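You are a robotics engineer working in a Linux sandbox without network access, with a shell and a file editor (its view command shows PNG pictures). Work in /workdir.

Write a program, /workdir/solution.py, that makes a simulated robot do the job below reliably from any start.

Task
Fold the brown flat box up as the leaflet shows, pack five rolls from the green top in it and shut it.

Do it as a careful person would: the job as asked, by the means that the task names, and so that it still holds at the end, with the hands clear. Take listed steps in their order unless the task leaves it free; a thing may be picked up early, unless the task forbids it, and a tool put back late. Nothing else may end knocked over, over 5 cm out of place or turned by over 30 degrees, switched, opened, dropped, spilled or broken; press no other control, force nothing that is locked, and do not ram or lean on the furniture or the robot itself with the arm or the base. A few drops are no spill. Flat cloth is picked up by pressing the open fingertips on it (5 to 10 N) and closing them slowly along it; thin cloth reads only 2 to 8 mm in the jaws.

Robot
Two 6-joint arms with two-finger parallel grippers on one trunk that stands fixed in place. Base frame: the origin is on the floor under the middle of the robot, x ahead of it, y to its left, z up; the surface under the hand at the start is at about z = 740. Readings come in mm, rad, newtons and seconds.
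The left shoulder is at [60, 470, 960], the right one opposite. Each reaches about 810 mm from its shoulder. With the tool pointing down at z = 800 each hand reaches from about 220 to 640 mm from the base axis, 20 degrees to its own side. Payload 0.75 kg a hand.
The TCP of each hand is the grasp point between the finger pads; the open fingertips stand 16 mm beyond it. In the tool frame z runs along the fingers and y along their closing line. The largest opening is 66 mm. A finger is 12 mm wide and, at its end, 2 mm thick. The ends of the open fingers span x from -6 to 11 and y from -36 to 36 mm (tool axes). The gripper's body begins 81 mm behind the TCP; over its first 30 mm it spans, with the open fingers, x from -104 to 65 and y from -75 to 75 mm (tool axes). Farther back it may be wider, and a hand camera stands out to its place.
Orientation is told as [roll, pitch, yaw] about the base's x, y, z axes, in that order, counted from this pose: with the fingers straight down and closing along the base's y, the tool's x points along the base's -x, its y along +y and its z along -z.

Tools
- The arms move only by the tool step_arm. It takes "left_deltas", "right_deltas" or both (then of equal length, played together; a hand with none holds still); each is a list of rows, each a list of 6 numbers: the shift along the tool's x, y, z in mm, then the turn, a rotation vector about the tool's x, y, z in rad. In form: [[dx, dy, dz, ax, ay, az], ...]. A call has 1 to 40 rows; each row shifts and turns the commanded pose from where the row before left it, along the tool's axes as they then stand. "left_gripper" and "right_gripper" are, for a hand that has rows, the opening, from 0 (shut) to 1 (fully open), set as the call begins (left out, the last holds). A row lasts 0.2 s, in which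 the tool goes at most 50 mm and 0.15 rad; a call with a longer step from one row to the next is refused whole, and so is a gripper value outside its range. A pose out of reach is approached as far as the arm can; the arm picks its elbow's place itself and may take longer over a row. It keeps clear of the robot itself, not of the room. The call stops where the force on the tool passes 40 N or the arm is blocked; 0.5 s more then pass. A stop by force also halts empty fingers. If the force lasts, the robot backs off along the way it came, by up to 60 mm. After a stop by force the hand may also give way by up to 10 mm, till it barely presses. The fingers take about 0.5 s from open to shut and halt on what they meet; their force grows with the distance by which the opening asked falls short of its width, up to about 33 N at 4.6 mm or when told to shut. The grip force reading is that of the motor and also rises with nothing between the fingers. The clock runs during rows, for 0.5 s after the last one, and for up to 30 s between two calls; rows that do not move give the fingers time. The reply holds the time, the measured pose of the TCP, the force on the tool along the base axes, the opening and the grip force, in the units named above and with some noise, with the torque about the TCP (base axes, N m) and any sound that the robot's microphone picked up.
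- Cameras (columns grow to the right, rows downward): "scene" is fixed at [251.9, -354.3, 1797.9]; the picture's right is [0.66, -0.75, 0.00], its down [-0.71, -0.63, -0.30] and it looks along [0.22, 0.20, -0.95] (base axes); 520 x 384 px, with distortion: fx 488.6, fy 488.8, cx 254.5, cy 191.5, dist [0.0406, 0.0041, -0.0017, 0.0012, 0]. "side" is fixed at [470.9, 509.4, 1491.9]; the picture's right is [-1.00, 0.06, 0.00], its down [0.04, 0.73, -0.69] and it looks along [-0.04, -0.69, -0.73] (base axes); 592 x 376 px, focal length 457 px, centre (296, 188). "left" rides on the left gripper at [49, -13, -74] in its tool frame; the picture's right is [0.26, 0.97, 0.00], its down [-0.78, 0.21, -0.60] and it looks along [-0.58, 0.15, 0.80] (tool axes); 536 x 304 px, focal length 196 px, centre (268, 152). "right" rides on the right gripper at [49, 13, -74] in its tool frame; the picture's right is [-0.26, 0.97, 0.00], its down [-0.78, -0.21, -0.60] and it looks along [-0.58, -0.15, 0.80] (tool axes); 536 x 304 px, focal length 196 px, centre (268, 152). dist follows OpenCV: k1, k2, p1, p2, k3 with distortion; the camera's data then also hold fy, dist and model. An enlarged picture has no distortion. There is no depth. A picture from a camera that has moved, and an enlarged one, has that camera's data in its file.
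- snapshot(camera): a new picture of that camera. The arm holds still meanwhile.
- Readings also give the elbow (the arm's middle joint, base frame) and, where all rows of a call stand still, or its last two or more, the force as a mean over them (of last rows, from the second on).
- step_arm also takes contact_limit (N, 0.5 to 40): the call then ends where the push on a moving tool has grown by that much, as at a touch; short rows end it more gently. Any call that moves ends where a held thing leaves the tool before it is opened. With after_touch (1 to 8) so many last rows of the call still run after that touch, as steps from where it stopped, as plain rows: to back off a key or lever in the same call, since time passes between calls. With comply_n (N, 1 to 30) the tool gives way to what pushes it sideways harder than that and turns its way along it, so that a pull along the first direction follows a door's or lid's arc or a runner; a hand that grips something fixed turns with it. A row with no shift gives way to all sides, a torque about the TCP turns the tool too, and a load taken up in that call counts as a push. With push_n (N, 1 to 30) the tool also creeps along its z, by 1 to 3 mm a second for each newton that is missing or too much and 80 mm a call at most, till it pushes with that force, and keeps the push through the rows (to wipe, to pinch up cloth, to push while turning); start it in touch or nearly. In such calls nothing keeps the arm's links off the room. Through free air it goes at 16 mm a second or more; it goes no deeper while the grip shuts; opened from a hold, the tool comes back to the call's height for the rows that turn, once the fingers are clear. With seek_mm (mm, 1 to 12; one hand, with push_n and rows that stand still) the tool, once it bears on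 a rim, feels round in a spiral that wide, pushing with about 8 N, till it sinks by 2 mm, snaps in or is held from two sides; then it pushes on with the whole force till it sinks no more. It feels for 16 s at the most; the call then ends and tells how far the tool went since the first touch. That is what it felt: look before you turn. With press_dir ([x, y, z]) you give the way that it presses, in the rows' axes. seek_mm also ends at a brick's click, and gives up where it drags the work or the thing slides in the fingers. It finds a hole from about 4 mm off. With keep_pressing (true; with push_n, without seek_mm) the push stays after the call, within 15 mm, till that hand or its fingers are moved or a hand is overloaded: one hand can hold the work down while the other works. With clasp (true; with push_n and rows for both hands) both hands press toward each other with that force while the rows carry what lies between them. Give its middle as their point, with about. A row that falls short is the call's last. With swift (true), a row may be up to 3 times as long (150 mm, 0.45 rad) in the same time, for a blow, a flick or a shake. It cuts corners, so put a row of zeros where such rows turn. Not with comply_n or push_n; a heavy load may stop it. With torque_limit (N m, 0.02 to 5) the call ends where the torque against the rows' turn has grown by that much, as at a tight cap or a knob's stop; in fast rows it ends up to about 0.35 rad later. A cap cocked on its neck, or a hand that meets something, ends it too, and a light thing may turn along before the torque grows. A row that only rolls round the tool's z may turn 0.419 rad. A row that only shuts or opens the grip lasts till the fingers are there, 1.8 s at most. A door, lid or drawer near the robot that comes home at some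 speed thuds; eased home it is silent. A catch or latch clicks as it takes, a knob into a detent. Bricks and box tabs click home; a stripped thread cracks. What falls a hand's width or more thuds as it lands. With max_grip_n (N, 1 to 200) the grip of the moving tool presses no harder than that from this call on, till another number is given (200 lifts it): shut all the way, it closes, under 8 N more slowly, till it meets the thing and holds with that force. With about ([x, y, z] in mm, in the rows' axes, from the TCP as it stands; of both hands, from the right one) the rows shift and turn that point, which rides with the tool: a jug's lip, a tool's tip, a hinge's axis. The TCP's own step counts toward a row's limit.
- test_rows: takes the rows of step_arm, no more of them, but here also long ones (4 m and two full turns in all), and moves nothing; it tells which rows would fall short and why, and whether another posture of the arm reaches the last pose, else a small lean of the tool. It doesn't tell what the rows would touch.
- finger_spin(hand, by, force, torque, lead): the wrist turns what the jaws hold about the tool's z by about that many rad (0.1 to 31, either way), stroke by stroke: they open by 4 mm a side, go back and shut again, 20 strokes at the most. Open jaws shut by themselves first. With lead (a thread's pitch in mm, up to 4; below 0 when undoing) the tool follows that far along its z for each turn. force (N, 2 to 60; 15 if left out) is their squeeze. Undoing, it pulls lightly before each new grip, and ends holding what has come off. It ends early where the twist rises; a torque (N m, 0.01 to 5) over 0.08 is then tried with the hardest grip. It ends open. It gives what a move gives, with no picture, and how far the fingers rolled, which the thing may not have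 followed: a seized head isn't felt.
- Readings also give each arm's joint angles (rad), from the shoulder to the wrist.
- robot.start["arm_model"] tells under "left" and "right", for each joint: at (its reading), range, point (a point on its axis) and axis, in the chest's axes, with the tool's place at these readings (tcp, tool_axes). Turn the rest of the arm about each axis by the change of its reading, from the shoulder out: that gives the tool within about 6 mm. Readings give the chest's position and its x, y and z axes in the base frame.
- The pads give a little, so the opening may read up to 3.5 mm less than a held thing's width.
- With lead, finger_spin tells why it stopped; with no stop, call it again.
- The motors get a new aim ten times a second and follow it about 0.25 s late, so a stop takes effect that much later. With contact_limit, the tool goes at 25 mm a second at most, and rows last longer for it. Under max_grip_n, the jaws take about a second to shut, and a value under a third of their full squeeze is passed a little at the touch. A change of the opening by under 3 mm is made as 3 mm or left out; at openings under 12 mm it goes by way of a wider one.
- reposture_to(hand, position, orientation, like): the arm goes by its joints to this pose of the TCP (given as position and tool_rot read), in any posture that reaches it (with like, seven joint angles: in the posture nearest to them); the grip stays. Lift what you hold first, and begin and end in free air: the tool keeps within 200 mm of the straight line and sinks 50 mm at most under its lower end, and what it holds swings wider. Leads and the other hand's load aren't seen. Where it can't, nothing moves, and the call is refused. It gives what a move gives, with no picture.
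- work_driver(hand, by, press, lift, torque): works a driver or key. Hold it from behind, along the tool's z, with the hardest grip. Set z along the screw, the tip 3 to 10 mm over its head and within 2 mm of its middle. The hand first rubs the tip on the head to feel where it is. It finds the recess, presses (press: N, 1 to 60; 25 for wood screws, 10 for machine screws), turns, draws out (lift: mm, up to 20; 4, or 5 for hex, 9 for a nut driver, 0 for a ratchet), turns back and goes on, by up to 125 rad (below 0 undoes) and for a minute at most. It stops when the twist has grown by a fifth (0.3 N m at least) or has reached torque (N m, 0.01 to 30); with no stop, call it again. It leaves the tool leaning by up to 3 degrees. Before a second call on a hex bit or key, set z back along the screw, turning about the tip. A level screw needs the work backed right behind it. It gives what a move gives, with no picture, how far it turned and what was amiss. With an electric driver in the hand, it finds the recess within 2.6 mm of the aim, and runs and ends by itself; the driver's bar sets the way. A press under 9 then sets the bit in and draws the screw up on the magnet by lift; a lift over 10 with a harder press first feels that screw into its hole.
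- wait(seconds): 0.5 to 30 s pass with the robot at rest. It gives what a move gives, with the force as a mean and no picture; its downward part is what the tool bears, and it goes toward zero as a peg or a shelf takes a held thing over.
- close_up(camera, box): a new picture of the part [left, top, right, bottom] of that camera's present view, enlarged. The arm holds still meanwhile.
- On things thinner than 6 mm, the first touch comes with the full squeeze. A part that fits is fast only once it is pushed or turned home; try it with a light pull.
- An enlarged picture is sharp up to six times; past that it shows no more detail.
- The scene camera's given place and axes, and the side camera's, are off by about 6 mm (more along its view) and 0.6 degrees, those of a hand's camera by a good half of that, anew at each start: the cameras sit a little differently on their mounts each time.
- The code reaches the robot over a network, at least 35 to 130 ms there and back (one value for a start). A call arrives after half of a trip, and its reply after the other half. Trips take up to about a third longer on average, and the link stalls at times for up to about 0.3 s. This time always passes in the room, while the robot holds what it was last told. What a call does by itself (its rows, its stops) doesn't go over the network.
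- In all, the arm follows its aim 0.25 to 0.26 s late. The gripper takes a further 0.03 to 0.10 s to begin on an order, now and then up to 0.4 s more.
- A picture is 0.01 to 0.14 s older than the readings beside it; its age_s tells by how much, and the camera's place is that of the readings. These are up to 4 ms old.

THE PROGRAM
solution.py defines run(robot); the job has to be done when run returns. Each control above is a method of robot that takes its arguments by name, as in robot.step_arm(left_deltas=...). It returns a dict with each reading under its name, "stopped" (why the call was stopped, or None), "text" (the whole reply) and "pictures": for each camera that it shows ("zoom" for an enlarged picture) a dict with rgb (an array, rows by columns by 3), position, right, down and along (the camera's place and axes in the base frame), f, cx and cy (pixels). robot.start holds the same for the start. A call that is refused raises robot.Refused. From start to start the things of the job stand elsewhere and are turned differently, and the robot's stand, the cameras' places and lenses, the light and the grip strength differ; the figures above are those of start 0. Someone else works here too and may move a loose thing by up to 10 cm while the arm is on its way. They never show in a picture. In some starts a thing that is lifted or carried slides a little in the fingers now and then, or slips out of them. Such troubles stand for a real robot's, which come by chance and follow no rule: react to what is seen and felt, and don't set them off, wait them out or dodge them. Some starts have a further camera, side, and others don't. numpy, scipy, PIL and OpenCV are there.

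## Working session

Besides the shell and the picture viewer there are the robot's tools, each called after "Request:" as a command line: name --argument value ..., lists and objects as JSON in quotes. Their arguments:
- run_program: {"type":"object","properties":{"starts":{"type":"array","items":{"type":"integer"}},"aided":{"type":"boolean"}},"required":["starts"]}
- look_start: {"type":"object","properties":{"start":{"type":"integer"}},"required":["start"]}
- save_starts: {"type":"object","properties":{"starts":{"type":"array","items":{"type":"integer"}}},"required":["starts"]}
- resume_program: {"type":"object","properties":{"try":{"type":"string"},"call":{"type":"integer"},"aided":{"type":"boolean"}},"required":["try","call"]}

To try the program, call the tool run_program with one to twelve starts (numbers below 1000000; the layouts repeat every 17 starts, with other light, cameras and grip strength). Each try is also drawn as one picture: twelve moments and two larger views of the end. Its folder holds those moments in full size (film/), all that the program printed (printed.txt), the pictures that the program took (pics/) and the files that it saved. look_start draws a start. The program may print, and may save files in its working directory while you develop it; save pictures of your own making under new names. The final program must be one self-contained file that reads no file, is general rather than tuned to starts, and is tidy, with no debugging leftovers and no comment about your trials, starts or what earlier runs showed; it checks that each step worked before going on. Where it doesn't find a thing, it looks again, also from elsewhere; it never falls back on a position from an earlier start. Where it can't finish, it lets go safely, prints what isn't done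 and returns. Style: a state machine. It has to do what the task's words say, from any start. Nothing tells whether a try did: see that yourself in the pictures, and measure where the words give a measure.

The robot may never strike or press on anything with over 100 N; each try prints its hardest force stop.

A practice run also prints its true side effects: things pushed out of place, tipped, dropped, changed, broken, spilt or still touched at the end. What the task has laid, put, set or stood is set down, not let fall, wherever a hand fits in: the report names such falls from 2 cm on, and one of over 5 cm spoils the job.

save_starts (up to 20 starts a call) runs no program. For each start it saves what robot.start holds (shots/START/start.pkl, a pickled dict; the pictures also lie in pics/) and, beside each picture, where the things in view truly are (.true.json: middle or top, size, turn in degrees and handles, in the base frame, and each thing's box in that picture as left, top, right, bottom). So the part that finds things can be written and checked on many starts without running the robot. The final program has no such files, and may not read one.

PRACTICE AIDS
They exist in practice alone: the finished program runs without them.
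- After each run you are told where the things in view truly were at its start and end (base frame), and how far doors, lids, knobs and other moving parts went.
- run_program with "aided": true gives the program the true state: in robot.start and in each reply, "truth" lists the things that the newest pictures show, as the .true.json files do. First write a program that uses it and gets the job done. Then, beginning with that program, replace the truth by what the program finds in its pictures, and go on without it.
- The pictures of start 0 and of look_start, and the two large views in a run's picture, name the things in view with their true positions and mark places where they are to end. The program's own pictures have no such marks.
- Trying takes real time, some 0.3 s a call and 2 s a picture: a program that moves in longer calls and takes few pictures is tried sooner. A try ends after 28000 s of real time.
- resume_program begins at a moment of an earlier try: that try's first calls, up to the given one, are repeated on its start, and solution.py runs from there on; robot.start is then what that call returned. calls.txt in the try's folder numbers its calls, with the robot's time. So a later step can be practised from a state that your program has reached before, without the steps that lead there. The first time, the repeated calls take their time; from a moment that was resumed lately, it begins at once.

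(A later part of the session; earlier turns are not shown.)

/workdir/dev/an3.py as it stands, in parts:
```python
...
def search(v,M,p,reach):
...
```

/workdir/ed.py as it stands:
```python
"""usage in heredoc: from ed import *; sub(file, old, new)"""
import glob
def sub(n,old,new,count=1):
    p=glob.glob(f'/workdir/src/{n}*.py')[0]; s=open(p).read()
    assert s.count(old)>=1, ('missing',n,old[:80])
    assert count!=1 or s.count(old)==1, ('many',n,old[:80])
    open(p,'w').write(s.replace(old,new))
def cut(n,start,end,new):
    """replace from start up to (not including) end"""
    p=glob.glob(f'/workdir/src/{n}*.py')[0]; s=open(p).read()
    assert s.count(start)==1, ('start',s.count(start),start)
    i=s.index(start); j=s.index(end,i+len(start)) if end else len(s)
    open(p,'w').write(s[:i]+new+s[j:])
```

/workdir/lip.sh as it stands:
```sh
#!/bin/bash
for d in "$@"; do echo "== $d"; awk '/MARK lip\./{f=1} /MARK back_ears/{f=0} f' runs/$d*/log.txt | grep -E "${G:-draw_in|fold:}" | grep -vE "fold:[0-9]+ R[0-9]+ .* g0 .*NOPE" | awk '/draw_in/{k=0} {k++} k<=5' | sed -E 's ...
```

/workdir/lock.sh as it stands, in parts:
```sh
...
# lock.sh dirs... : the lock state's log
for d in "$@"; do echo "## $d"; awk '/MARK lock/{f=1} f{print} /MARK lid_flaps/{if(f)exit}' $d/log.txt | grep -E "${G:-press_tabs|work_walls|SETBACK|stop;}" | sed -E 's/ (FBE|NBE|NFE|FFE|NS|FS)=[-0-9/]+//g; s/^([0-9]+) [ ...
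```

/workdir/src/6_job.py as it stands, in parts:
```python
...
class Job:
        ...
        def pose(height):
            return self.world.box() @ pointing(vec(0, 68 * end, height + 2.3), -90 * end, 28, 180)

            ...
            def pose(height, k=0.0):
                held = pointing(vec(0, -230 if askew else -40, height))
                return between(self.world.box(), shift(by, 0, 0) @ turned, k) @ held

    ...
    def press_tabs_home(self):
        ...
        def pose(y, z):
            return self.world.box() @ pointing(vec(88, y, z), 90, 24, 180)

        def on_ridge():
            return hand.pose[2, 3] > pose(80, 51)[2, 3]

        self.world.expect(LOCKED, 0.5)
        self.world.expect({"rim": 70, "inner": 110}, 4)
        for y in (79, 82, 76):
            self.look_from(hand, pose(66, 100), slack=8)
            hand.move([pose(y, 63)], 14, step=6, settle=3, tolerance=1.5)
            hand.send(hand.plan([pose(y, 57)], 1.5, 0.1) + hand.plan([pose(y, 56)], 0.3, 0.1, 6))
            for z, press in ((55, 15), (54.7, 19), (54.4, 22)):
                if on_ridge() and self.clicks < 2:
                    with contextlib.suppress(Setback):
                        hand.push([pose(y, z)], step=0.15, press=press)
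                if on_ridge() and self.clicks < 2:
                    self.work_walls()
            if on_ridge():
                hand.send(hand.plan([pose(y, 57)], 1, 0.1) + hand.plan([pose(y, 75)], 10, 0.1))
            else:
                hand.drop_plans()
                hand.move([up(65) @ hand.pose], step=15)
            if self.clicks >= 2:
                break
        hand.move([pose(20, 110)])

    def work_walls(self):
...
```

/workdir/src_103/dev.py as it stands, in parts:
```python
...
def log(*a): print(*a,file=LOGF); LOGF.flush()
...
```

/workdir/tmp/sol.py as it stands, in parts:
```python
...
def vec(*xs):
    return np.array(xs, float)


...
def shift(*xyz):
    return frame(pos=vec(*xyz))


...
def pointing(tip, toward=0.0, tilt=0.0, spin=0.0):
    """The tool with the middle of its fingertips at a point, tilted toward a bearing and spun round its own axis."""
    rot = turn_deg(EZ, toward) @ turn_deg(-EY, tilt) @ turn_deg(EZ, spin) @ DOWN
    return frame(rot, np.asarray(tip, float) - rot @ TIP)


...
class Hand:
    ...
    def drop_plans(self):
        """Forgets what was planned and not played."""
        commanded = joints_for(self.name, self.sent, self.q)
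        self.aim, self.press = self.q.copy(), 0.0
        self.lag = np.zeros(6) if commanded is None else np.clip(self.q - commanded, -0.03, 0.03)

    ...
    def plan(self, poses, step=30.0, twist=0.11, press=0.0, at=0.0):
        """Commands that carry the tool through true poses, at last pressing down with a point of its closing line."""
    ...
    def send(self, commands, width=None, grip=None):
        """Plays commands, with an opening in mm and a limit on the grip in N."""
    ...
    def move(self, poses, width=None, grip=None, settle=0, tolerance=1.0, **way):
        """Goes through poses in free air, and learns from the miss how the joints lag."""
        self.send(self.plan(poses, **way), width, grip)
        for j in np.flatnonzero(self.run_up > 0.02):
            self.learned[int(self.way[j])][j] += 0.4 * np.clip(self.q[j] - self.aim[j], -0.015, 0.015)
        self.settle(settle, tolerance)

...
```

View /workdir/tmp/m.png

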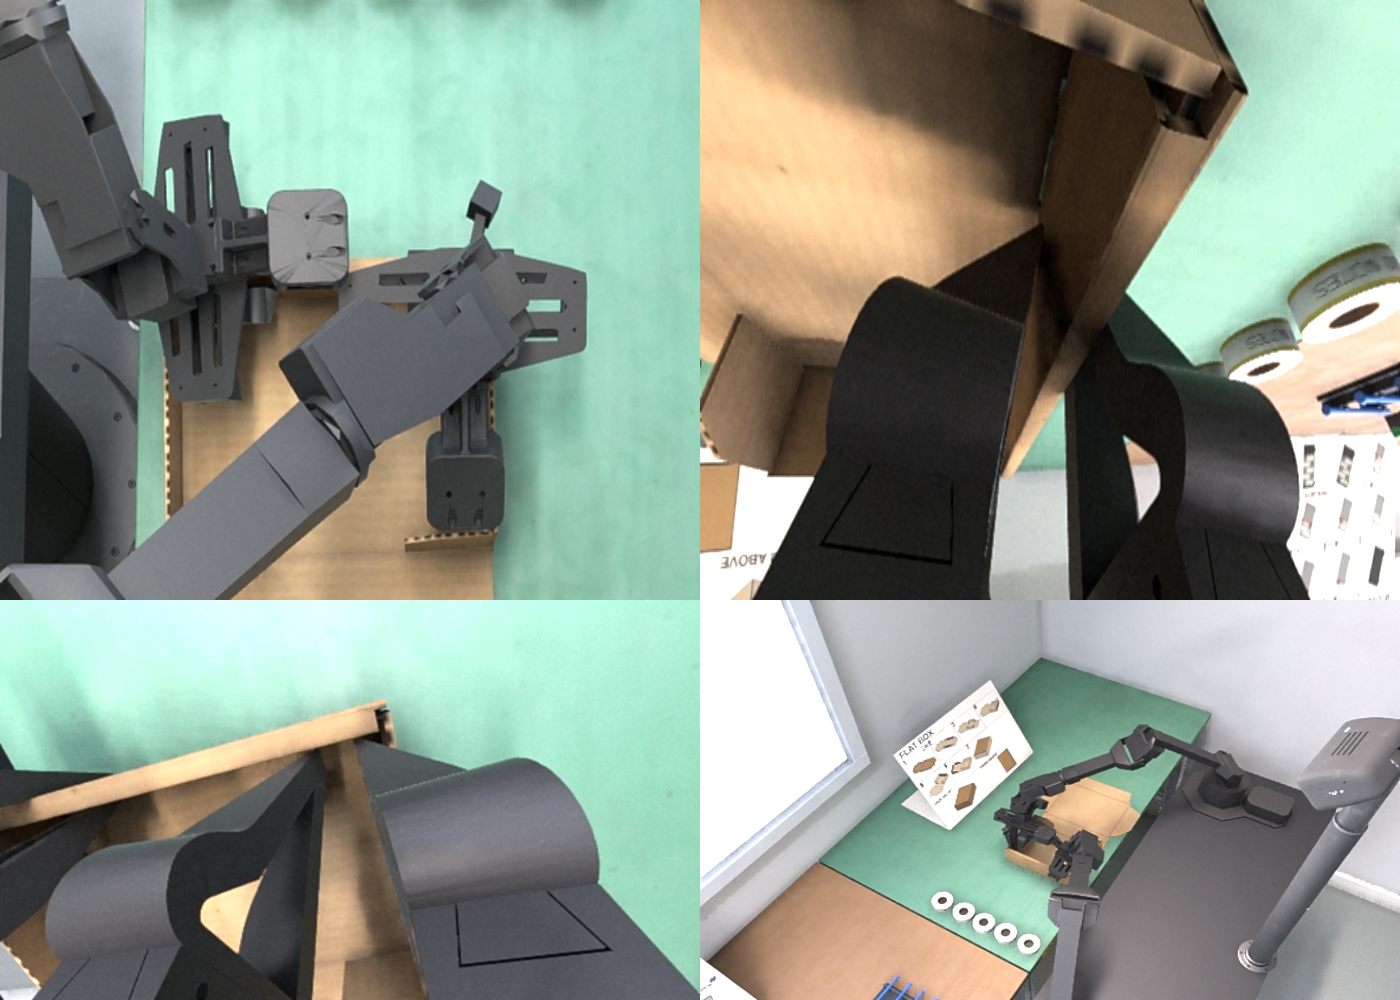

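```bash
cd /workdir && python3 - <<'E'
from ed import *
sub(6,'''pointing(vec(88, y, z), 90, 24, 180)''','''pointing(vec(88, y + 0.6, z + 0.5), 90, 26, 202)''')
sub(6,'''hand.move([pose(y, 63)], 14, step=6, settle=3, tolerance=1.5)''','''hand.move([pose(y, 63)], 0, step=6, settle=3, tolerance=1.5)''')
cut(6,'''            if on_ridge():
                hand.send(hand.plan([pose(y, 57)], 1, 0.1)''','''            if self.clicks >= 2:
                break
        hand.move([pose(20''','''            hand.drop_plans()
            hand.move([hand.pose @ shift(0, 0, -back) for back in (2, 4, 60)], step=15)
''')
sub(6,'''        hand.move([pose(20, 110)])
''','''        hand.move([pose(20, 115)])
''')
E
grep -n "def press_tabs_home" -A32 src/6_job.py | tail -22; ./build.py dev 107/175@lock. 107/178@lock. truth=0 setbacks=0 stop=lid_flaps; grep -E "lead|squeeze" runs/107_start175/log.txt | sed -E 's/(FBE|NBE|NFE|FFE|FS|NS)=[-0-9]+ //g; s/^[0-9]+ [0-9]+s //' | cut -c1-120 | head -12
```

```text
383-        self.world.expect({"rim": 70, "inner": 110}, 4)
384-        for y in (79, 82, 76):
385-            self.look_from(hand, pose(66, 100), slack=8)
386-            hand.move([pose(y, 63)], 0, step=6, settle=3, tolerance=1.5)
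387-            hand.send(hand.plan([pose(y, 57)], 1.5, 0.1) + hand.plan([pose(y, 56)], 0.3, 0.1, 6))
388-            for z, press in ((55, 15), (54.7, 19), (54.4, 22)):
389-                if on_ridge() and self.clicks < 2:
390-                    with contextlib.suppress(Setback):
391-                        hand.push([pose(y, z)], step=0.15, press=press)
392-                if on_ridge() and self.clicks < 2:
393-                    self.work_walls()
394-            hand.drop_plans()
395-            hand.move([hand.pose @ shift(0, 0, -back) for back in (2, 4, 60)], step=15)
396-            if self.clicks >= 2:
397-                break
398-        hand.move([pose(20, 115)])
399-
400-    def work_walls(self):
401-        """Rolls the jaws that hold the two front walls, which drags the inner one down, and takes a new grip."""
402-        hand, held = self.left, self.left.goal
403-        for roll in (6, 12):
404-            hand.push([about(held[:3, 3], turn_deg(self.world.box()[:3, 0], roll)) @ held], twist=0.03, press=4)
resume 107_start175 lock.492 492
resume 107_start178 lock.457 457
lead:1548 L6 tip -53,67,49 miss 4,1,1 w38 g0 F1,2,-2 | front=88 inner=7 rim=84 box 383 -79 2 
lead:1548 L3 tip -53,68,38 miss 4,2,1 w35 g1 F-5,11,10 | front=88 inner=17 rim=98 box 382 -78 2 
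lead:1548 L3 tip -55,66,29 miss 2,-1,-2 w32 g2 F0,-1,1 | front=89 inner=39 rim=97 box 383 -81 2 [stopped: stopped in row
lead:1548 L1 tip -55,66,27 miss 2,-1,-4 w32 g1 F2,-0,8 | front=89 inner=40 rim=97 box 382 -80 2 
lead:1548 L3 tip -58,70,20 miss -1,1,-7 w26 g2 F-4,10,6 | front=89 inner=56 rim=97 box 381 -79 2 
lead:1548 L2 tip -58,70,21 miss -1,-3,-2 w20 g31 F3,-7,4 | front=89 inner=64 rim=96 box 381 -82 2 [stopped: stopped in r
lead:1548 L1 tip -58,70,21 miss -1,-3,-2 w20 g29 F-4,10,6 | front=89 inner=66 rim=95 box 381 -82 2 
lead:1548 L2 tip -58,72,22 miss -1,-6,0 w20 g29 F-3,9,7 | front=89 inner=66 rim=94 box 381 -79 2 
squeeze:1554 L1 tip -58,76,14 miss -1,-2,-5 w27 g2 F-2,8,5 | front=89 inner=65 rim=93 box 380 -73 1 
squeeze:1554 L1 tip -59,77,14 miss -2,-1,-5 w27 g1 F6,-14,-6 | front=89 inner=65 rim=93 box 379 -72 1 
squeeze:1556 L3 tip -59,78,18 miss -2,-0,-2 w15 g29 F3,-6,-3 | front=89 inner=95 rim=75 box 379 -76 1 UP 743 1 
lead:1548 L3 tip -57,71,11 miss -0,2,-7 w28 g2 F-5,15,6 | front=89 inner=80 rim=82 box 380 -80 0 
```

Request:
resume_program --try "107_start175" --call 492 --aided true

```text
start 175: the program ran to its end; ended at 810 s after 17 calls; force stops 0; side effects: none; picture: runs/114_start175/film.png
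truly, at the start (base frame, mm): brown flat box middle [481.0, -305.0, 741.0], turned -163.0 degrees; roll middle [437.0, -16.0, 750.0], turned 14.0 degrees; brown flat box inside top [481.0, -306.0, 743.0], turned -163.0 degrees; roll middle [361.0, -34.0, 750.0], turned -86.0 degrees; roll middle [390.0, 119.0, 750.0], turned -11.0 degrees; roll middle [506.0, 76.0, 750.0], turned 55.0 degrees; roll middle [592.0, -81.0, 750.0], turned 110.0 degrees; brown flat box right side middle [353.0, -344.0, 741.0], turned to 0.0 degrees (shut 90.0, open 0.0); brown flat box back wall middle [512.0, -408.0, 741.0], turned to -0.0 degrees (shut 90.0, open 0.0); brown flat box right back ear middle [385.0, -446.0, 741.0], turned to 0.0 degrees (shut 90.0, open 0.0); brown flat box front wall middle [449.0, -201.0, 741.0], turned to -0.0 degrees (shut 90.0, open 0.0); brown flat box right front ear middle [322.0, -241.0, 741.0], turned to -0.0 degrees (shut 90.0, open 0.0); brown flat box wall top middle [440.0, -172.0, 741.0], turned to -0.0 degrees (shut 90.0, open 0.0); brown flat box lid middle [543.0, -506.0, 741.0], turned to 0.0 degrees (shut 90.0, open 0.0); brown flat box left side middle [608.0, -265.0, 741.0], turned to 0.0 degrees (shut 90.0, open 0.0); brown flat box right lid wing middle [426.0, -546.0, 741.0], turned to 0.0 degrees (shut 90.0, open 0.0)
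truly, at the end (base frame, mm): brown flat box middle [379.0, -82.0, 741.0], turned 179.0 degrees; roll middle [284.0, 210.0, 750.0], turned -13.0 degrees; brown flat box inside top [379.0, -84.0, 743.0], turned 179.0 degrees; roll middle [352.0, 212.0, 750.0], turned 54.0 degrees; roll middle [417.0, 214.0, 750.0], turned 30.0 degrees; roll middle [481.0, 213.0, 750.0], turned -58.0 degrees; roll middle [549.0, 213.0, 750.0], turned 157.0 degrees; brown flat box wall top middle [380.0, -4.0, 795.0], turned to 82.2 degrees (shut 90.0, open 0.0); brown flat box left side middle [486.0, -84.0, 768.0], turned to 89.0 degrees (shut 90.0, open 0.0); brown flat box right front ear middle [302.0, -3.0, 769.0], turned to 89.6 degrees (shut 90.0, open 0.0); brown flat box front wall middle [380.0, 0.0, 768.0], turned to 89.5 degrees (shut 90.0, open 0.0); brown flat box inner wall middle [380.0, -8.0, 769.0], turned to 97.0 degrees (shut 90.0, open 0.0); brown flat box left front ear middle [457.0, -5.0, 769.0], turned to 89.6 degrees (shut 90.0, open 0.0); brown flat box left back ear middle [456.0, -162.0, 769.0], turned to 88.2 degrees (shut 90.0, open 0.0); brown flat box right side middle [272.0, -81.0, 768.0], turned to 89.0 degrees (shut 90.0, open 0.0); brown flat box back wall middle [378.0, -191.0, 741.0], turned to 0.0 degrees (shut 90.0, open 0.0)
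truly, parts that move: brown flat box right side turns from 90 (shut) to 0 (open) degrees: 0 at the start, 0 to 141.5 on the way, 89 at the end; brown flat box back wall turns from 90 (shut) to 0 (open) degrees: -0 at the start, -0.2 to 2.2 on the way, 0 at the end; brown flat box right back ear turns from 90 (shut) to 0 (open) degrees: 0 at the start, -14 to 170.9 on the way, 88.3 at the end; brown flat box front wall turns from 90 (shut) to 0 (open) degrees: -0 at the start, -0.2 to 90.6 on the way, 89.5 at the end; brown flat box right front ear turns from 90 (shut) to 0 (open) degrees: -0 at the start, -14 to 170.5 on the way, 89.6 at the end; brown flat box wall top turns from 90 (shut) to 0 (open) degrees: -0 at the start, -0.1 to 97.5 on the way, 82.2 at the end; brown flat box lid turns from 90 (shut) to 0 (open) degrees: 0 at the start, -0.2 to 0.1 on the way, -0.2 at the end; brown flat box left side turns from 90 (shut) to 0 (open) degrees: 0 at the start, 0 to 139.5 on the way, 89 at the end
```

```bash
cd /workdir && cat runs/$(ls runs | tail -1)/log.txt | sed -E 's/(FBE|NBE|NFE|FFE|FS|NS)=[-0-9]+ //g; s/^[0-9]+ [0-9]+s //' | cut -c1-150 | head -24
```

```text
start keys ['stopped', 'text', 't', 'left_position', 'left_tool_rot']
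=== MARK lock.492 real 0
press_tabs_home:1599 R8 tip 92,68,112 miss 4,1,12 w66 g0 F-14,-13,0 | front=90 inner=110 rim=70 box 381 -81 0 UP 745 0 
494 SEE right press_tabs_home:1599 ok clash 0.01 0.1s box 382 -85 -0.3 err [ 1.4 -4.1 -0.3] rim=66/70 NBE=92/88
press_tabs_home:1600 R7 tip 92,81,71 miss 4,2,8 w0 g24 F2,2,4 | front=90 inner=110 rim=70 box 381 -82 0 UP 745 0 
press_tabs_home:1600 R1 tip 89,81,65 miss 1,1,2 w0 g25 F2,2,3 | front=90 inner=110 rim=70 box 382 -82 0 UP 746 0 
press_tabs_home:1600 R1 tip 87,81,64 miss -1,2,0 w0 g24 F4,5,4 | front=90 inner=110 rim=70 box 381 -82 0 UP 746 1 
press_tabs_home:1600 R1 tip 90,81,65 miss 2,1,2 w0 g25 F-11,-11,2 | front=90 inner=110 rim=70 box 381 -82 0 UP 746 1 
press_tabs_home:1601 R8 tip 88,81,61 miss 0,1,4 w0 g25 F3,5,12 | front=90 inner=110 rim=70 box 380 -82 0 UP 745 2 
press_tabs_home:1605 R7 tip 88,79,60 miss 0,-1,5 w0 g24 F5,11,21 | front=90 inner=110 rim=70 box 379 -83 -1 UP 745 2 
work_walls:1618 L4 tip -44,78,17 miss -2,-4,-3 w9 g33 F-0,7,13 | front=90 inner=103 rim=78 box 379 -83 -1 
work_walls:1618 L4 tip -44,79,17 miss -2,-4,-3 w11 g33 F-2,12,10 | front=90 inner=98 rim=83 box 379 -83 -1 [heard: click, click]
press_tabs_home:1609 R7 tip 86,56,130 miss 2,1,16 w0 g25 F13,13,-2 | front=90 inner=98 rim=83 box 379 -83 -1 
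press_tabs_home:1612 R2 tip 89,21,128 miss 1,0,12 w0 g25 F14,11,-2 | front=90 inner=98 rim=83 box 379 -83 -1 
let_front_go:1425 L2 tip -46,84,9 miss -4,1,-11 w34 g0 F-4,13,4 | front=90 inner=97 rim=82 box 379 -82 -1 
let_front_go:1426 L4 tip -45,82,80 miss -3,-1,-5 w34 g0 F-0,0,-6 | front=90 inner=97 rim=82 box 379 -82 -1 
look_at_front:1486 L8 tip -48,124,122 miss -3,-0,-2 w66 g0 F9,-14,-2 | front=90 inner=97 rim=82 box 379 -82 -1 
508 SEE left look_at_front:1486 ok clash 0.01 0.8s box 378 -85 -0.9 err [-1.2 -3.4  0.1] front=90/90 rim=81/82 inner=98/97
=== MARK lid_flaps.508 real 13
SHOT end front=90 inner=97 rim=82 box 379 -82 -1 [[284.0, 210.0, 750.0, 0.0], [352.0, 212.0, 750.0, 0.0], [417.0, 214.0, 750.0, 0.0], [481.0, 213.0, 7
END real 13 offsets [-0.   0.2 -0.6  1.2  0.2 -0.5] [-0.2 -0.1  0.3 -1.   0.6 -2.7]
```

```bash
cd /workdir && for s in 175 183; do awk '/MARK lip_over\./{f=1} /lead:/{if(f)exit} f' runs/107_start$s/log.txt | sed -E 's/(FBE|NBE|NFE|FFE)=[-0-9]+ //g; s/^[0-9]+ [0-9]+s //' | cut -c1-150 | grep -vE "fold_to|^   stop"; done; python3 lk.py 107/183:427
```

```text
=== MARK lip_over.446 real 349
roll_lip_over:1519 L15 tip -33,226,48 miss 2,0,5 w4 g0 F-3,2,3 | FS=67 front=43 inner=1 NS=69 rim=24 box 398 -80 0 
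unpin:1345 R6 tip -2,-64,101 miss -1,2,3 w46 g0 F-0,1,-7 | FS=67 front=42 inner=1 NS=69 rim=24 box 398 -80 0 
hold_side:1495 R8 tip -115,-23,76 miss 0,2,1 w49 g0 F1,1,5 | front=42 inner=1 NS=69 rim=24 box 398 -80 0 
hold_side:1496 R3 tip -118,-24,31 miss -2,1,1 w49 g0 F0,1,4 | front=42 inner=1 NS=69 rim=24 box 398 -80 0 
hold_side:1496 R1 tip -116,-24,31 miss -0,1,1 w49 g0 F-6,-6,4 | front=42 inner=1 NS=69 rim=24 box 398 -80 0 
hold_side:1497 R3 tip -105,-22,32 miss -1,3,2 w2 g33 F-7,-5,5 | front=42 inner=1 NS=92 rim=24 box 399 -79 0 
hold_side:1499 R3 tip -105,-22,32 miss -0,3,3 w2 g33 F-5,-5,17 | front=42 inner=1 NS=92 rim=24 box 399 -79 0 
roll_lip_over:1523 L2 tip -34,208,20 miss 1,1,0 w4 g0 F-5,5,5 | front=42 inner=1 NS=92 rim=24 box 399 -79 0 
roll_lip_over:1523 L1 tip -33,208,19 miss 2,0,-1 w4 g0 F-5,6,5 | front=42 inner=1 NS=92 rim=24 box 399 -79 0 
roll_lip_over:1524 L13 tip -32,151,52 miss 3,0,2 w4 g0 F1,1,-6 | front=42 inner=1 NS=92 rim=24 box 399 -78 0 
let_side_go:1503 R1 tip -104,-23,32 miss 1,2,2 w2 g33 F8,10,-8 | FS=76 front=90 inner=12 NS=92 rim=66 box 400 -79 0 
let_side_go:1504 R1 tip -105,-25,31 miss -0,0,1 w30 g0 F6,7,-6 | FS=76 front=90 inner=12 NS=92 rim=66 box 400 -79 0 
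let_side_go:1505 R2 tip -106,-25,81 miss 1,0,1 w30 g0 F2,1,-7 | FS=77 front=90 inner=12 NS=92 rim=66 box 400 -79 0 
hold_side:1495 R8 tip 114,-24,71 miss -2,1,-4 w48 g0 F-14,-7,2 | FS=77 front=90 inner=12 NS=92 rim=67 box 399 -79 0 
hold_side:1496 R3 tip 113,-24,28 miss -3,1,-2 w48 g0 F2,3,4 | FS=77 front=90 inner=12 NS=92 rim=67 box 399 -79 0 
hold_side:1496 R1 tip 115,-24,29 miss -0,1,-1 w48 g0 F-14,-7,2 | FS=77 front=90 inner=12 NS=92 rim=67 box 399 -79 0 
hold_side:1497 R3 tip 107,-27,30 miss 2,-2,0 w2 g32 F15,6,-1 | FS=92 front=89 inner=10 NS=88 rim=77 box 399 -80 0 
let_side_go:1503 R1 tip 106,-25,29 miss 0,0,-1 w2 g33 F-14,-10,6 | FS=91 front=90 inner=9 NS=89 rim=80 box 398 -79 0 
let_side_go:1504 R1 tip 107,-24,29 miss 2,1,-1 w30 g0 F-12,-7,4 | FS=89 front=90 inner=9 NS=89 rim=80 box 398 -79 0 
let_side_go:1505 R3 tip 108,-22,84 miss 1,3,4 w30 g0 F-0,1,-6 | FS=89 front=90 inner=9 NS=89 rim=80 box 398 -79 0 
473 SEE right roll_lip_over:1536 ok clash 0.01 0.4s box 398 -83 -0.1 err [-0.2 -4.1 -0.1] rim=51/80 inner=50/9 FS=86/89
=== MARK lip_over.400 real 326
roll_lip_over:1519 L15 tip -34,227,45 miss 1,2,2 w4 g0 F-4,1,5 | FS=66 front=42 inner=1 NS=68 rim=24 box 403 -80 -1 
unpin:1345 R6 tip 1,-66,101 miss 1,-1,3 w46 g0 F0,0,-8 | FS=66 front=42 inner=1 NS=68 rim=24 box 402 -80 -1 
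hold_side:1495 R8 tip -115,-24,76 miss 0,1,1 w49 g0 F2,2,2 | front=42 inner=1 NS=68 rim=24 box 402 -80 -1 
hold_side:1496 R3 tip -118,-26,31 miss -3,-1,1 w49 g0 F1,1,5 | front=42 inner=1 NS=68 rim=24 box 402 -80 -1 
hold_side:1496 R1 tip -116,-27,29 miss -0,-2,-1 w49 g0 F-5,-8,4 | front=42 inner=1 NS=68 rim=24 box 402 -80 -1 
hold_side:1497 R3 tip -105,-25,30 miss -1,-0,0 w2 g33 F-7,-5,5 | front=42 inner=1 NS=92 rim=23 box 404 -79 -1 
hold_side:1499 R3 tip -104,-25,30 miss 0,0,1 w2 g34 F-7,-7,13 | front=41 inner=1 NS=92 rim=23 box 405 -78 -1 
roll_lip_over:1523 L2 tip -33,210,19 miss 2,3,-1 w4 g0 F-5,5,6 | front=41 inner=1 NS=92 rim=23 box 405 -78 -1 
roll_lip_over:1523 L1 tip -34,208,19 miss 1,1,-1 w4 g0 F-6,5,5 | front=41 inner=1 NS=92 rim=23 box 405 -78 -1 
roll_lip_over:1524 L13 tip -33,154,50 miss 2,3,-1 w4 g0 F3,-0,-6 | front=41 inner=1 NS=92 rim=23 box 405 -78 -1 
let_side_go:1503 R1 tip -104,-26,30 miss 1,-1,0 w2 g33 F8,8,-9 | FS=74 front=90 inner=11 NS=92 rim=65 box 405 -80 -1 
let_side_go:1504 R1 tip -105,-26,30 miss 1,-1,0 w30 g0 F8,8,-8 | FS=75 front=90 inner=11 NS=92 rim=65 box 404 -80 -1 
let_side_go:1505 R2 tip -107,-26,81 miss -1,-1,1 w30 g0 F-0,-1,-8 | FS=75 front=90 inner=11 NS=92 rim=66 box 404 -80 -1 
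hold_side:1495 R8 tip 113,-26,70 miss -3,-1,-5 w48 g0 F-7,-5,4 | FS=75 front=90 inner=11 NS=92 rim=66 box 404 -80 -1 
hold_side:1496 R3 tip 114,-26,25 miss -2,-1,-5 w48 g0 F2,2,4 | FS=75 front=90 inner=11 NS=92 rim=66 box 404 -80 -1 
hold_side:1496 R1 tip 116,-25,29 miss 1,-0,-1 w48 g0 F0,-0,-8 | FS=75 front=90 inner=11 NS=92 rim=66 box 404 -80 -1 
hold_side:1497 R3 tip 107,-26,33 miss 3,-1,3 w2 g32 F16,8,-1 | FS=92 front=90 inner=10 NS=88 rim=69 box 404 -81 -2 
let_side_go:1503 R1 tip 107,-25,33 miss 1,0,3 w2 g32 F-14,-9,8 | FS=91 front=90 inner=10 NS=88 rim=72 box 404 -80 -1 
let_side_go:1504 R1 tip 106,-25,29 miss 1,0,-1 w30 g0 F-13,-7,3 | FS=88 front=90 inner=10 NS=88 rim=72 box 404 -80 -1 
let_side_go:1505 R3 tip 108,-23,82 miss 1,2,2 w30 g0 F0,0,-6 | FS=88 front=90 inner=10 NS=88 rim=72 box 404 -80 -1 
427 SEE right roll_lip_over:1536 ok clash 0.01 0.5s box 399 -82 -1.1 err [-5.2 -2.4 -0.1] rim=51/72 inner=40/10
```

View /workdir/tmp/m.png

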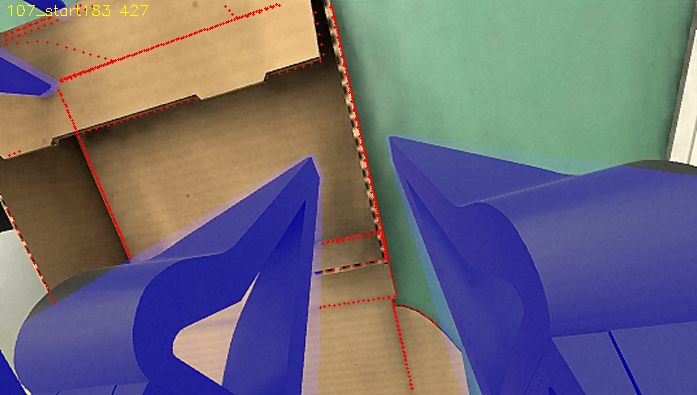

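```bash
cd /workdir && awk '/MARK pack\./{f=1} /MARK shut/{if(f)exit} f' runs/107_start183/log.txt | sed -E 's/(FBE|NBE|NFE|FFE|FS|NS|FW|NW|front|inner|rim|tuck|lid)=[-0-9]+ //g; s/^([0-9]+) [0-9]+s /\1 /' | cut -c1-140 | awk '$1>=782 || /SETB|MARK/' | head -64
```

```text
=== MARK pack.737 real 589
782 rolls_in_box:1315 L8 tip -42,84,123 miss -2,-1,-2 w66 g0 F10,-10,-2 | box 404 61 0 
783 SEE left rolls_in_box:1315 ok clash 0.01 0.1s box 399 60 0.5 err [-4.9 -0.9  0.5] rim=73/80 inner=102/99
784 carry:1691 L8 tip 174,150,40 miss -6,1,-12 w66 g0 F-19,9,2 | back=28 box 404 61 0 
786 carry:1699 L1 tip 182,146,27 miss 0,-2,-2 w66 g0 F-19,9,3 | back=28 box 404 61 0 
787 carry:1699 L1 tip 182,147,27 miss 0,-1,-2 w66 g0 F24,-13,-5 | back=28 box 404 61 0 
788 carry:1700 L2 tip 181,149,3 miss -1,0,-4 w66 g0 F-5,3,4 | back=28 box 404 61 0 
789 carry:1700 L1 tip 185,147,12 miss 3,-1,5 w66 g0 F18,-9,-6 | back=28 box 404 61 0 
790 carry:1701 L2 tip 185,148,12 miss 3,-1,5 w52 g33 F1,-1,-0 | back=28 box 404 61 0 
791 carry:1708 L18 tip -48,37,35 miss 0,-0,-1 w52 g33 F10,-11,-5 | box 365 -37 0 
792 set_down:1717 L2 tip -47,35,16 miss 1,-2,6 w52 g33 F-2,3,13 | box 365 -37 0 
793 set_down:1717 L1 tip -47,35,16 miss 1,-2,5 w52 g33 F-7,10,17 | box 365 -37 0 
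794 set_down:1719 L1 tip -49,39,5 miss -1,2,-6 w60 g0 F0,1,4 | box 365 -37 0 
795 set_down:1720 L4 tip -47,36,80 miss 1,-1,0 w60 g0 F-0,0,-6 | box 365 -37 0 
796 rolls_in_box:1315 L8 tip -40,86,125 miss 0,1,-0 w66 g0 F8,-11,-2 | box 365 -37 0 
797 SEE left rolls_in_box:1315 FAIL clash 0.99 0.0s box 399 60 0.5 err [34.1 97.1  0.5] rim=73/80 inner=102/99
797 SEE left rolls_in_box:1315 FAIL clash 0.99 0.1s box 399 60 0.5 err [34.1 97.1  0.5] rim=73/80 inner=102/99
!!! SETBACK pack the box does not look as expected observe:1275 <- look_from:1283 <- rolls_in_box:1315 <- pack:1880
798 park:1241 L16 tip -101,369,243 miss -3,-2,-1 w66 g0 F10,-3,1 | box 365 -37 0 
799 SEE scene locate:1268 ok clash 0.14 0.3s box 359 -40 -0.2 err [-6.3 -3.3 -0.2] rim=73/80 tuck=71/66
=== MARK pack.799 real 635
800 rolls_in_box:1315 L14 tip -41,85,125 miss -1,0,0 w66 g0 F-8,12,-0 | box 365 -37 0 
801 SEE left rolls_in_box:1315 ok clash 0.02 0.1s box 359 -38 -0.5 err [-5.6 -1.  -0.5] rim=73/80 inner=102/99
802 carry:1691 L8 tip 51,250,53 miss 1,1,1 w66 g0 F1,-3,4 | box 365 -37 0 
804 carry:1699 L1 tip 50,251,27 miss -3,3,-2 w66 g0 F-8,3,5 | box 365 -37 0 
805 carry:1699 L1 tip 53,249,28 miss 1,0,-1 w66 g0 F-9,6,3 | box 365 -37 0 
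806 carry:1700 L2 tip 54,249,7 miss 1,-0,-0 w66 g0 F1,-1,4 | box 365 -37 0 
807 carry:1700 L1 tip 53,249,5 miss 0,0,-2 w66 g0 F10,-9,-7 | box 365 -37 0 
808 carry:1701 L2 tip 52,250,6 miss -0,1,-1 w52 g33 F4,-2,-0 | box 365 -37 0 
809 carry:1708 L17 tip -44,36,37 miss 4,-1,0 w52 g34 F10,-16,-3 | back=25 box 365 -37 0 
810 carry:1708 L1 tip -49,38,36 miss -1,1,-0 w52 g33 F10,-16,-5 | back=25 box 365 -37 0 
811 set_down:1717 L2 tip -51,40,7 miss -3,3,-4 w52 g32 F-4,9,5 | back=25 box 365 -37 0 
812 set_down:1717 L1 tip -48,34,12 miss -0,-3,2 w52 g33 F-1,1,-5 | back=25 box 365 -37 0 
813 set_down:1719 L1 tip -48,32,14 miss 0,-5,3 w60 g0 F3,-6,-4 | back=25 box 365 -37 0 
814 set_down:1720 L3 tip -49,35,81 miss -1,-2,1 w60 g0 F-0,0,-7 | back=25 box 365 -37 0 
815 rolls_in_box:1315 L8 tip -40,84,125 miss -0,-1,0 w66 g0 F8,-14,-2 | box 365 -37 0 
816 SEE left rolls_in_box:1315 ok clash 0.02 0.1s box 359 -38 -0.4 err [-5.9 -1.  -0.4] rim=73/80 inner=102/99
817 park:1241 L16 tip -65,465,245 miss 0,-2,1 w66 g0 F10,-3,2 | box 365 -37 0 
819 list_rolls:1299 L14 tip 139,269,219 miss -0,0,-1 w66 g0 F-16,8,-6 | box 365 -37 0 
!!! SETBACK pack a roll cannot be carried to its place carry:1687 <- pack:1896
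821 park:1241 L14 tip -65,466,243 miss 0,-1,-1 w66 g0 F10,-3,1 | box 365 -37 0 
822 SEE scene locate:1268 ok clash 0.01 0.3s box 359 -39 -0.2 err [-6.3 -2.4 -0.2] rim=73/80
=== MARK pack.822 real 652
823 rolls_in_box:1315 L14 tip -43,86,123 miss -3,1,-2 w66 g0 F-7,12,-2 | back=25 box 365 -37 0 
824 SEE left rolls_in_box:1315 ok clash 0.02 0.1s box 359 -38 -0.5 err [-5.5 -1.  -0.5] rim=73/80 inner=102/99
825 park:1241 L16 tip -67,465,243 miss -1,-2,-1 w66 g0 F9,-2,0 | box 365 -37 0 
827 list_rolls:1299 L14 tip 139,268,222 miss 1,-1,2 w66 g0 F-15,8,-5 | box 365 -37 0 
829 carry:1691 L14 tip -9,135,54 miss 0,2,2 w66 g0 F2,-2,4 | back=25 box 365 -37 0 
831 carry:1699 L1 tip -7,135,29 miss 1,-0,-0 w66 g0 F1,-2,4 | back=25 box 365 -37 0 
832 carry:1700 L2 tip -7,136,6 miss 2,0,-1 w66 g0 F0,-0,4 | back=25 box 365 -37 0 
833 carry:1700 L1 tip -7,136,5 miss 1,1,-2 w66 g0 F6,-7,-8 | back=25 box 365 -37 0 
834 carry:1701 L2 tip -7,136,5 miss 1,1,-2 w53 g32 F7,-6,-0 | back=25 box 365 -37 0 
835 carry:1708 L17 tip 1,-1,32 miss 1,2,-4 w53 g32 F-12,19,2 | back=25 box 365 -37 0 
836 carry:1708 L1 tip 0,-3,34 miss -0,-0,-3 w53 g33 F0,1,-7 | back=25 box 365 -37 0 
837 set_down:1717 L2 tip 2,-4,8 miss 1,-1,-3 w53 g34 F-2,5,3 | back=25 box 365 -37 0 
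838 set_down:1717 L1 tip 1,-4,8 miss 1,-1,-3 w53 g33 F7,-14,-4 | back=25 box 365 -37 0 
839 set_down:1719 L1 tip 1,-3,7 miss 0,-0,-3 w60 g0 F6,-9,-5 | back=25 box 365 -37 0 
840 set_down:1720 L3 tip 1,-4,80 miss 0,-1,-0 w60 g0 F-0,1,-6 | back=25 box 365 -37 0 
841 rolls_in_box:1315 L14 tip -38,82,128 miss 2,-3,3 w66 g0 F8,-14,-2 | back=25 box 365 -37 0 
842 SEE left rolls_in_box:1315 ok clash 0.08 0.1s box 362 -40 -0.6 err [-3.3 -2.7 -0.6] rim=73/80 inner=102/99
```

```bash
cd /workdir && grep -lE "carry:" runs/*/log.txt | wc -l; grep -E "(carry|set_down):.*(stopped|heard)|SETBACK (pack|clear)" runs/*/log.txt | sed -E 's/(FBE|NBE|NFE|FFE|FS|NS|FW|NW|front|inner|rim|tuck|lid|back)=[-0-9]+ //g; s/runs.//; s/.log.txt//' | cut -c1-210 | tail -30; python3 - <<'E'
import glob,re
for f in sorted(glob.glob('/workdir/runs/1*/log.txt')+glob.glob('/workdir/runs/09*/log.txt')):
    prev=None
    for l in open(f):
        m=re.search(r'^(\d+) (\d+)s (\S+) .* box (-?\d+) (-?\d+) (-?\d+)',l)
        if m:
            p=[int(v) for v in m.groups()[3:]]
            if prev and abs(p[0]-prev[0])+abs(p[1]-prev[1])>35 and not re.match('bring|to_rolls|drag',m.group(3)): print(f[14:-8],l[:75].strip(),prev,p)
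            prev=p
E
```

```text
58
062_start5:!!! SETBACK clear there is no free spot for a roll shift_roll:1426 <- put_rolls_aside:1452 <- clear:1472
064_start5:!!! SETBACK clear a roll is not where it was pick_roll:1400 <- shift_roll:1430 <- put_rolls_aside:1454 <- clear:1474
065_start7:!!! SETBACK clear the roll is not in the jaws pick_roll:1428 <- shift_roll:1449 <- put_rolls_aside:1473 <- clear:1493
067_start1:!!! SETBACK clear stopped in row 6 (left hand): the held thing left the tool; the commanded pose is now the measured one send:843 <- move:858 <- travel:888 <- put_roll:1562 <- shift_roll:1581 <- put_
068_start11:!!! SETBACK clear there is no free spot for a roll shift_roll:1613 <- put_rolls_aside:1638 <- clear:1658
068_start5:!!! SETBACK clear the roll is not in the jaws pick_roll:1593 <- shift_roll:1614 <- put_rolls_aside:1638 <- clear:1658
068_start7:!!! SETBACK clear stopped in row 9 (left hand): the held thing left the tool; the commanded pose is now the measured one send:868 <- move:886 <- travel:916 <- put_roll:1599 <- shift_roll:1618 <- put_
070_start11:!!! SETBACK clear a roll cannot be carried to its place plan_carry:1595 <- carry:1600 <- shift_roll:1634 <- put_rolls_aside:1651 <- clear:1672
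070_start11:!!! SETBACK clear a roll cannot be carried to its place plan_carry:1595 <- carry:1600 <- shift_roll:1634 <- put_rolls_aside:1651 <- clear:1672
070_start11:!!! SETBACK clear a roll cannot be carried to its place plan_carry:1595 <- carry:1600 <- shift_roll:1634 <- put_rolls_aside:1651 <- clear:1672
070_start11:!!! SETBACK clear a roll cannot be carried to its place plan_carry:1595 <- carry:1600 <- shift_roll:1634 <- put_rolls_aside:1651 <- clear:1672
070_start11:!!! SETBACK clear a roll cannot be carried to its place plan_carry:1595 <- carry:1600 <- shift_roll:1634 <- put_rolls_aside:1651 <- clear:1672
070_start11:!!! SETBACK clear a roll cannot be carried to its place plan_carry:1595 <- carry:1600 <- shift_roll:1634 <- put_rolls_aside:1651 <- clear:1672
070_start5:40 67s carry:1616 L9 tip 35,519,34 miss 7,-12,0 w0 g18 F-0,1,0 |  box 481 -305 17 [stopped: stopped in row 8 (left hand): the held thing left the tool; the commanded p]
070_start5:!!! SETBACK clear stopped in row 8 (left hand): the held thing left the tool; the commanded pose is now the measured one send:876 <- move:894 <- travel:924 <- carry:1616 <- shift_roll:1634 <- put_rol
082_start3:!!! SETBACK pack the roll is not in the jaws carry:1621 <- pack:1801
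098_start0:!!! SETBACK clear the roll is not in the jaws carry:1667 <- shift_roll:1687 <- put_rolls_aside:1704 <- clear:1725
098_start10:!!! SETBACK clear a roll is not where it was carry:1658 <- shift_roll:1687 <- put_rolls_aside:1704 <- clear:1725
103_start13:720 1132s carry:1682 L13 tip -53,79,69 miss -101,122,-3 w0 g18 F-2,1,-1 | box 406 63 0 [stopped: stopped in row 5 (left hand): the held thing left the tool; the commanded p]
103_start13:!!! SETBACK pack stopped in row 5 (left hand): the held thing left the tool; the commanded pose is now the measured one send:881 <- move:903 <- travel:933 <- carry:1682 <- pack:1864
103_start15:!!! SETBACK clear a roll is not where it was carry:1671 <- shift_roll:1700 <- put_rolls_aside:1717 <- clear:1738
103_start15:826 1352s carry:1682 L9 tip -51,-37,56 miss -3,6,-16 w0 g23 F11,-19,-1 | box 392 29 1 [stopped: stopped in row 9 (left hand): the held thing left the tool; the commanded p]
103_start15:!!! SETBACK pack stopped in row 9 (left hand): the held thing left the tool; the commanded pose is now the measured one send:881 <- move:903 <- travel:933 <- carry:1682 <- pack:1864
103_start5:28 54s carry:1682 L9 tip -9,507,35 miss 25,-43,1 w0 g15 F0,0,2 |  box 481 -305 17 [stopped: stopped in row 6 (left hand): the held thing left the tool; the commanded p]
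103_start5:!!! SETBACK clear stopped in row 6 (left hand): the held thing left the tool; the commanded pose is now the measured one send:881 <- move:903 <- travel:933 <- carry:1682 <- shift_roll:1700 <- put_rol
105_start10:!!! SETBACK pack a roll cannot be carried to its place plan_carry:1672 <- carry:1677 <- pack:1881
105_start11:28 53s carry:1699 L9 tip 148,448,26 miss 41,-73,-8 w0 g25 F2,-5,1 |  box 411 -333 26 [stopped: stopped in row 6 (left hand): the held thing left the tool; the commanded p]
105_start11:!!! SETBACK clear stopped in row 6 (left hand): the held thing left the tool; the commanded pose is now the measured one send:881 <- move:908 <- travel:938 <- carry:1699 <- shift_roll:1717 <- put_ro
107_start183:!!! SETBACK pack the box does not look as expected observe:1275 <- look_from:1283 <- rolls_in_box:1315 <- pack:1880
107_start183:!!! SETBACK pack a roll cannot be carried to its place carry:1687 <- pack:1896
098_start1 526 860s let_side_go:1479 R1 tip -109,-28,31 miss -4,-3,1 w30 g0 F0,-2,-3 | [387, -102, -7] [369, -126, -10]
098_start1 528 864s hold_side:1469 R10 tip 116,-26,73 miss 0,-1,-2 w48 g0 F-13,-7,1 | [367, -133, -9] [475, -76, 36]
098_start1 577 952s let_side_go:1479 R1 tip -106,-24,33 miss -1,1,3 w31 g1 F2,-0,0 | b [409, -96, -4] [391, -120, -7]
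098_start1 579 956s hold_side:1469 R10 tip 114,-25,74 miss -2,-0,-1 w48 g0 F-14,-7,2 | [385, -130, -7] [490, -66, 32]
098_start1 627 1041s let_side_go:1479 R1 tip -106,-25,33 miss -1,0,3 w31 g1 F2,0,-2 | [408, -100, -5] [389, -125, -8]
098_start1 629 1045s hold_side:1469 R10 tip 115,-27,74 miss -1,-2,-1 w48 g0 F-13,-8,1 [385, -133, -7] [493, -69, 31]
098_start1 678 1132s let_side_go:1479 R1 tip -106,-25,33 miss -1,0,3 w31 g1 F-1,-2,-2 [406, -99, -6] [387, -124, -7]
098_start1 680 1136s hold_side:1469 R10 tip 115,-26,73 miss -1,-1,-2 w48 g0 F-14,-6,1 [381, -134, -8] [487, -81, 32]
098_start1 727 1220s let_side_go:1479 R1 tip -108,-25,32 miss -2,-0,2 w31 g0 F5,4,-2 | [405, -101, -5] [388, -124, -8]
098_start1 729 1224s hold_side:1469 R10 tip 113,-24,72 miss -2,1,-3 w48 g0 F-13,-7,1 | [385, -132, -7] [493, -82, 31]
098_start14 500 793s let_side_go:1479 R1 tip -106,-24,35 miss -1,1,5 w30 g0 F2,-1,3 | b [387, -104, -8] [367, -134, -8]
098_start14 502 797s hold_side:1469 R10 tip 115,-24,73 miss -0,1,-2 w48 g0 F-12,-7,3 | [369, -141, -6] [498, -115, -2]
098_start15 473 790s let_side_go:1479 R1 tip -106,-27,32 miss -1,-2,2 w30 g1 F-1,-3,-0 [389, -104, -9] [368, -129, -9]
098_start15 475 794s hold_side:1469 R10 tip 114,-27,72 miss -1,-2,-3 w48 g0 F-12,-7,2 | [364, -138, -7] [449, -68, 13]
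098_start15 524 881s let_side_go:1479 R1 tip -107,-26,32 miss -1,-1,2 w30 g0 F1,-1,-2 | [406, -100, -6] [386, -125, -8]
098_start15 526 885s hold_side:1469 R10 tip 114,-26,72 miss -2,-1,-3 w48 g0 F-14,-7,2 | [382, -134, -7] [464, -79, 13]
098_start15 574 972s let_side_go:1479 R1 tip -106,-25,35 miss -1,-0,5 w30 g0 F-2,-2,-2 [408, -104, -7] [386, -130, -7]
098_start15 576 976s hold_side:1469 R10 tip 116,-25,73 miss 0,-0,-2 w48 g0 F-14,-8,2 | [381, -137, -7] [472, -86, 12]
098_start15 625 1062s let_side_go:1479 R1 tip -108,-25,33 miss -3,-0,3 w30 g0 F-4,-4,-1 [404, -105, -7] [382, -131, -9]
098_start15 627 1065s hold_side:1469 R10 tip 114,-24,74 miss -2,1,-1 w48 g0 F-13,-6,2 | [380, -138, -7] [488, -102, 10]
098_start15 677 1156s hold_side:1469 R10 tip 113,-26,72 miss -3,-1,-3 w48 g0 F-13,-6,1 [377, -131, -11] [475, -85, 17]
098_start2 488 780s let_side_go:1479 R1 tip -105,-24,34 miss 0,1,4 w30 g0 F3,-1,1 | ba [400, -102, -6] [381, -127, -6]
098_start2 490 783s hold_side:1469 R10 tip 113,-25,72 miss -2,-0,-3 w48 g0 F-14,-9,1 | [375, -139, -6] [452, -114, 11]
098_start2 539 868s let_side_go:1479 R1 tip -107,-28,31 miss -1,-3,1 w30 g0 F1,-0,-1 | [412, -102, -6] [390, -128, -7]
098_start2 541 872s hold_side:1469 R10 tip 114,-26,73 miss -1,-1,-2 w48 g0 F-14,-9,2 | [387, -133, -6] [486, -91, 15]
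098_start2 590 955s let_side_go:1479 R1 tip -106,-25,34 miss -1,0,4 w30 g1 F-2,-4,2 | [416, -103, -5] [394, -131, -7]
098_start2 592 959s hold_side:1469 R10 tip 114,-25,74 miss -1,-0,-1 w48 g0 F-15,-9,0 | [391, -135, -8] [451, -62, 21]
098_start2 640 1042s let_side_go:1479 R1 tip -107,-27,33 miss -1,-2,3 w30 g0 F3,-2,1 | [414, -100, -6] [392, -126, -6]
098_start2 642 1046s hold_side:1469 R10 tip 116,-25,74 miss 0,0,-1 w48 g0 F-16,-9,2 | [387, -136, -6] [476, -84, 16]
098_start2 691 1130s let_side_go:1479 R1 tip -107,-26,32 miss -2,-1,2 w30 g0 F-0,-3,1 [411, -102, -6] [391, -127, -6]
098_start2 693 1134s hold_side:1469 R10 tip 116,-26,76 miss 1,-1,1 w48 g0 F-15,-8,1 | [386, -137, -6] [474, -89, 19]
098_start4 460 768s let_side_go:1479 R1 tip -107,-27,33 miss -2,-2,3 w30 g1 F1,-3,0 | [393, -107, -8] [373, -131, -9]
098_start4 462 772s hold_side:1469 R10 tip 115,-27,72 miss -1,-2,-3 w48 g0 F-12,-7,2 | [368, -141, -9] [450, -115, 11]
098_start4 510 856s let_side_go:1479 R1 tip -106,-27,33 miss -0,-2,3 w30 g0 F-2,-2,-1 [416, -99, -6] [396, -124, -7]
098_start4 512 859s hold_side:1469 R10 tip 114,-26,72 miss -2,-1,-3 w48 g0 F-14,-8,1 | [392, -133, -6] [483, -95, 14]
098_start4 637 1065s let_side_go:1479 R1 tip -107,-26,34 miss -1,-1,4 w30 g0 F-3,-2,-1 [412, -101, -6] [391, -127, -8]
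098_start4 639 1069s hold_side:1469 R10 tip 114,-25,74 miss -1,0,-1 w48 g0 F-14,-8,1 | [386, -134, -8] [489, -97, 13]
098_start6 446 746s let_side_go:1479 R1 tip -108,-28,31 miss -2,-3,1 w30 g0 F2,2,-3 | [392, -97, -7] [374, -120, -9]
098_start6 448 750s hold_side:1469 R10 tip 111,-27,70 miss -5,-2,-5 w48 g0 F-13,-8,2 | [373, -128, -7] [456, -74, 22]
098_start6 541 913s let_side_go:1479 R1 tip -105,-25,44 miss 0,-0,14 w30 g1 F-1,-0,-6 [407, -83, -7] [388, -109, -6]
098_start6 552 927s let_go:1903 L9 tip -57,91,127 miss 1,1,-5 w59 g0 F8,-11,-6 | FBE=7 [367, -126, -11] [355, -80, -8]
098_start6 593 1002s let_side_go:1479 R1 tip -107,-26,34 miss -1,-1,4 w30 g1 F2,2,-5 | [407, -110, -9] [386, -134, -12]
098_start6 595 1006s hold_side:1469 R10 tip 111,-22,77 miss -4,3,2 w48 g0 F-13,-7,1 | [384, -137, -12] [349, -147, -32]
103_start16 534 866s let_go:1923 R6 tip -28,-223,65 miss 2,2,1 w30 g0 F-17,-4,4 | FBE=8 [422, -105, 1] [464, -105, 1]
103_start7 458 764s let_go:1923 L5 tip -76,64,76 miss -6,1,-7 w35 g0 F0,1,-6 | FBE=89 [389, -84, -11] [371, -108, -10]
105_start15 658 1073s let_go:1940 R5 tip 1,-215,66 miss -1,1,-3 w45 g0 F-0,-2,-7 | FBE= [407, -87, -6] [412, -40, -6]
107_start183 791 1250s carry:1708 L18 tip -48,37,35 miss 0,-0,-1 w52 g33 F10,-11,-5 | FB [404, 61, 0] [365, -37, 0]
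```

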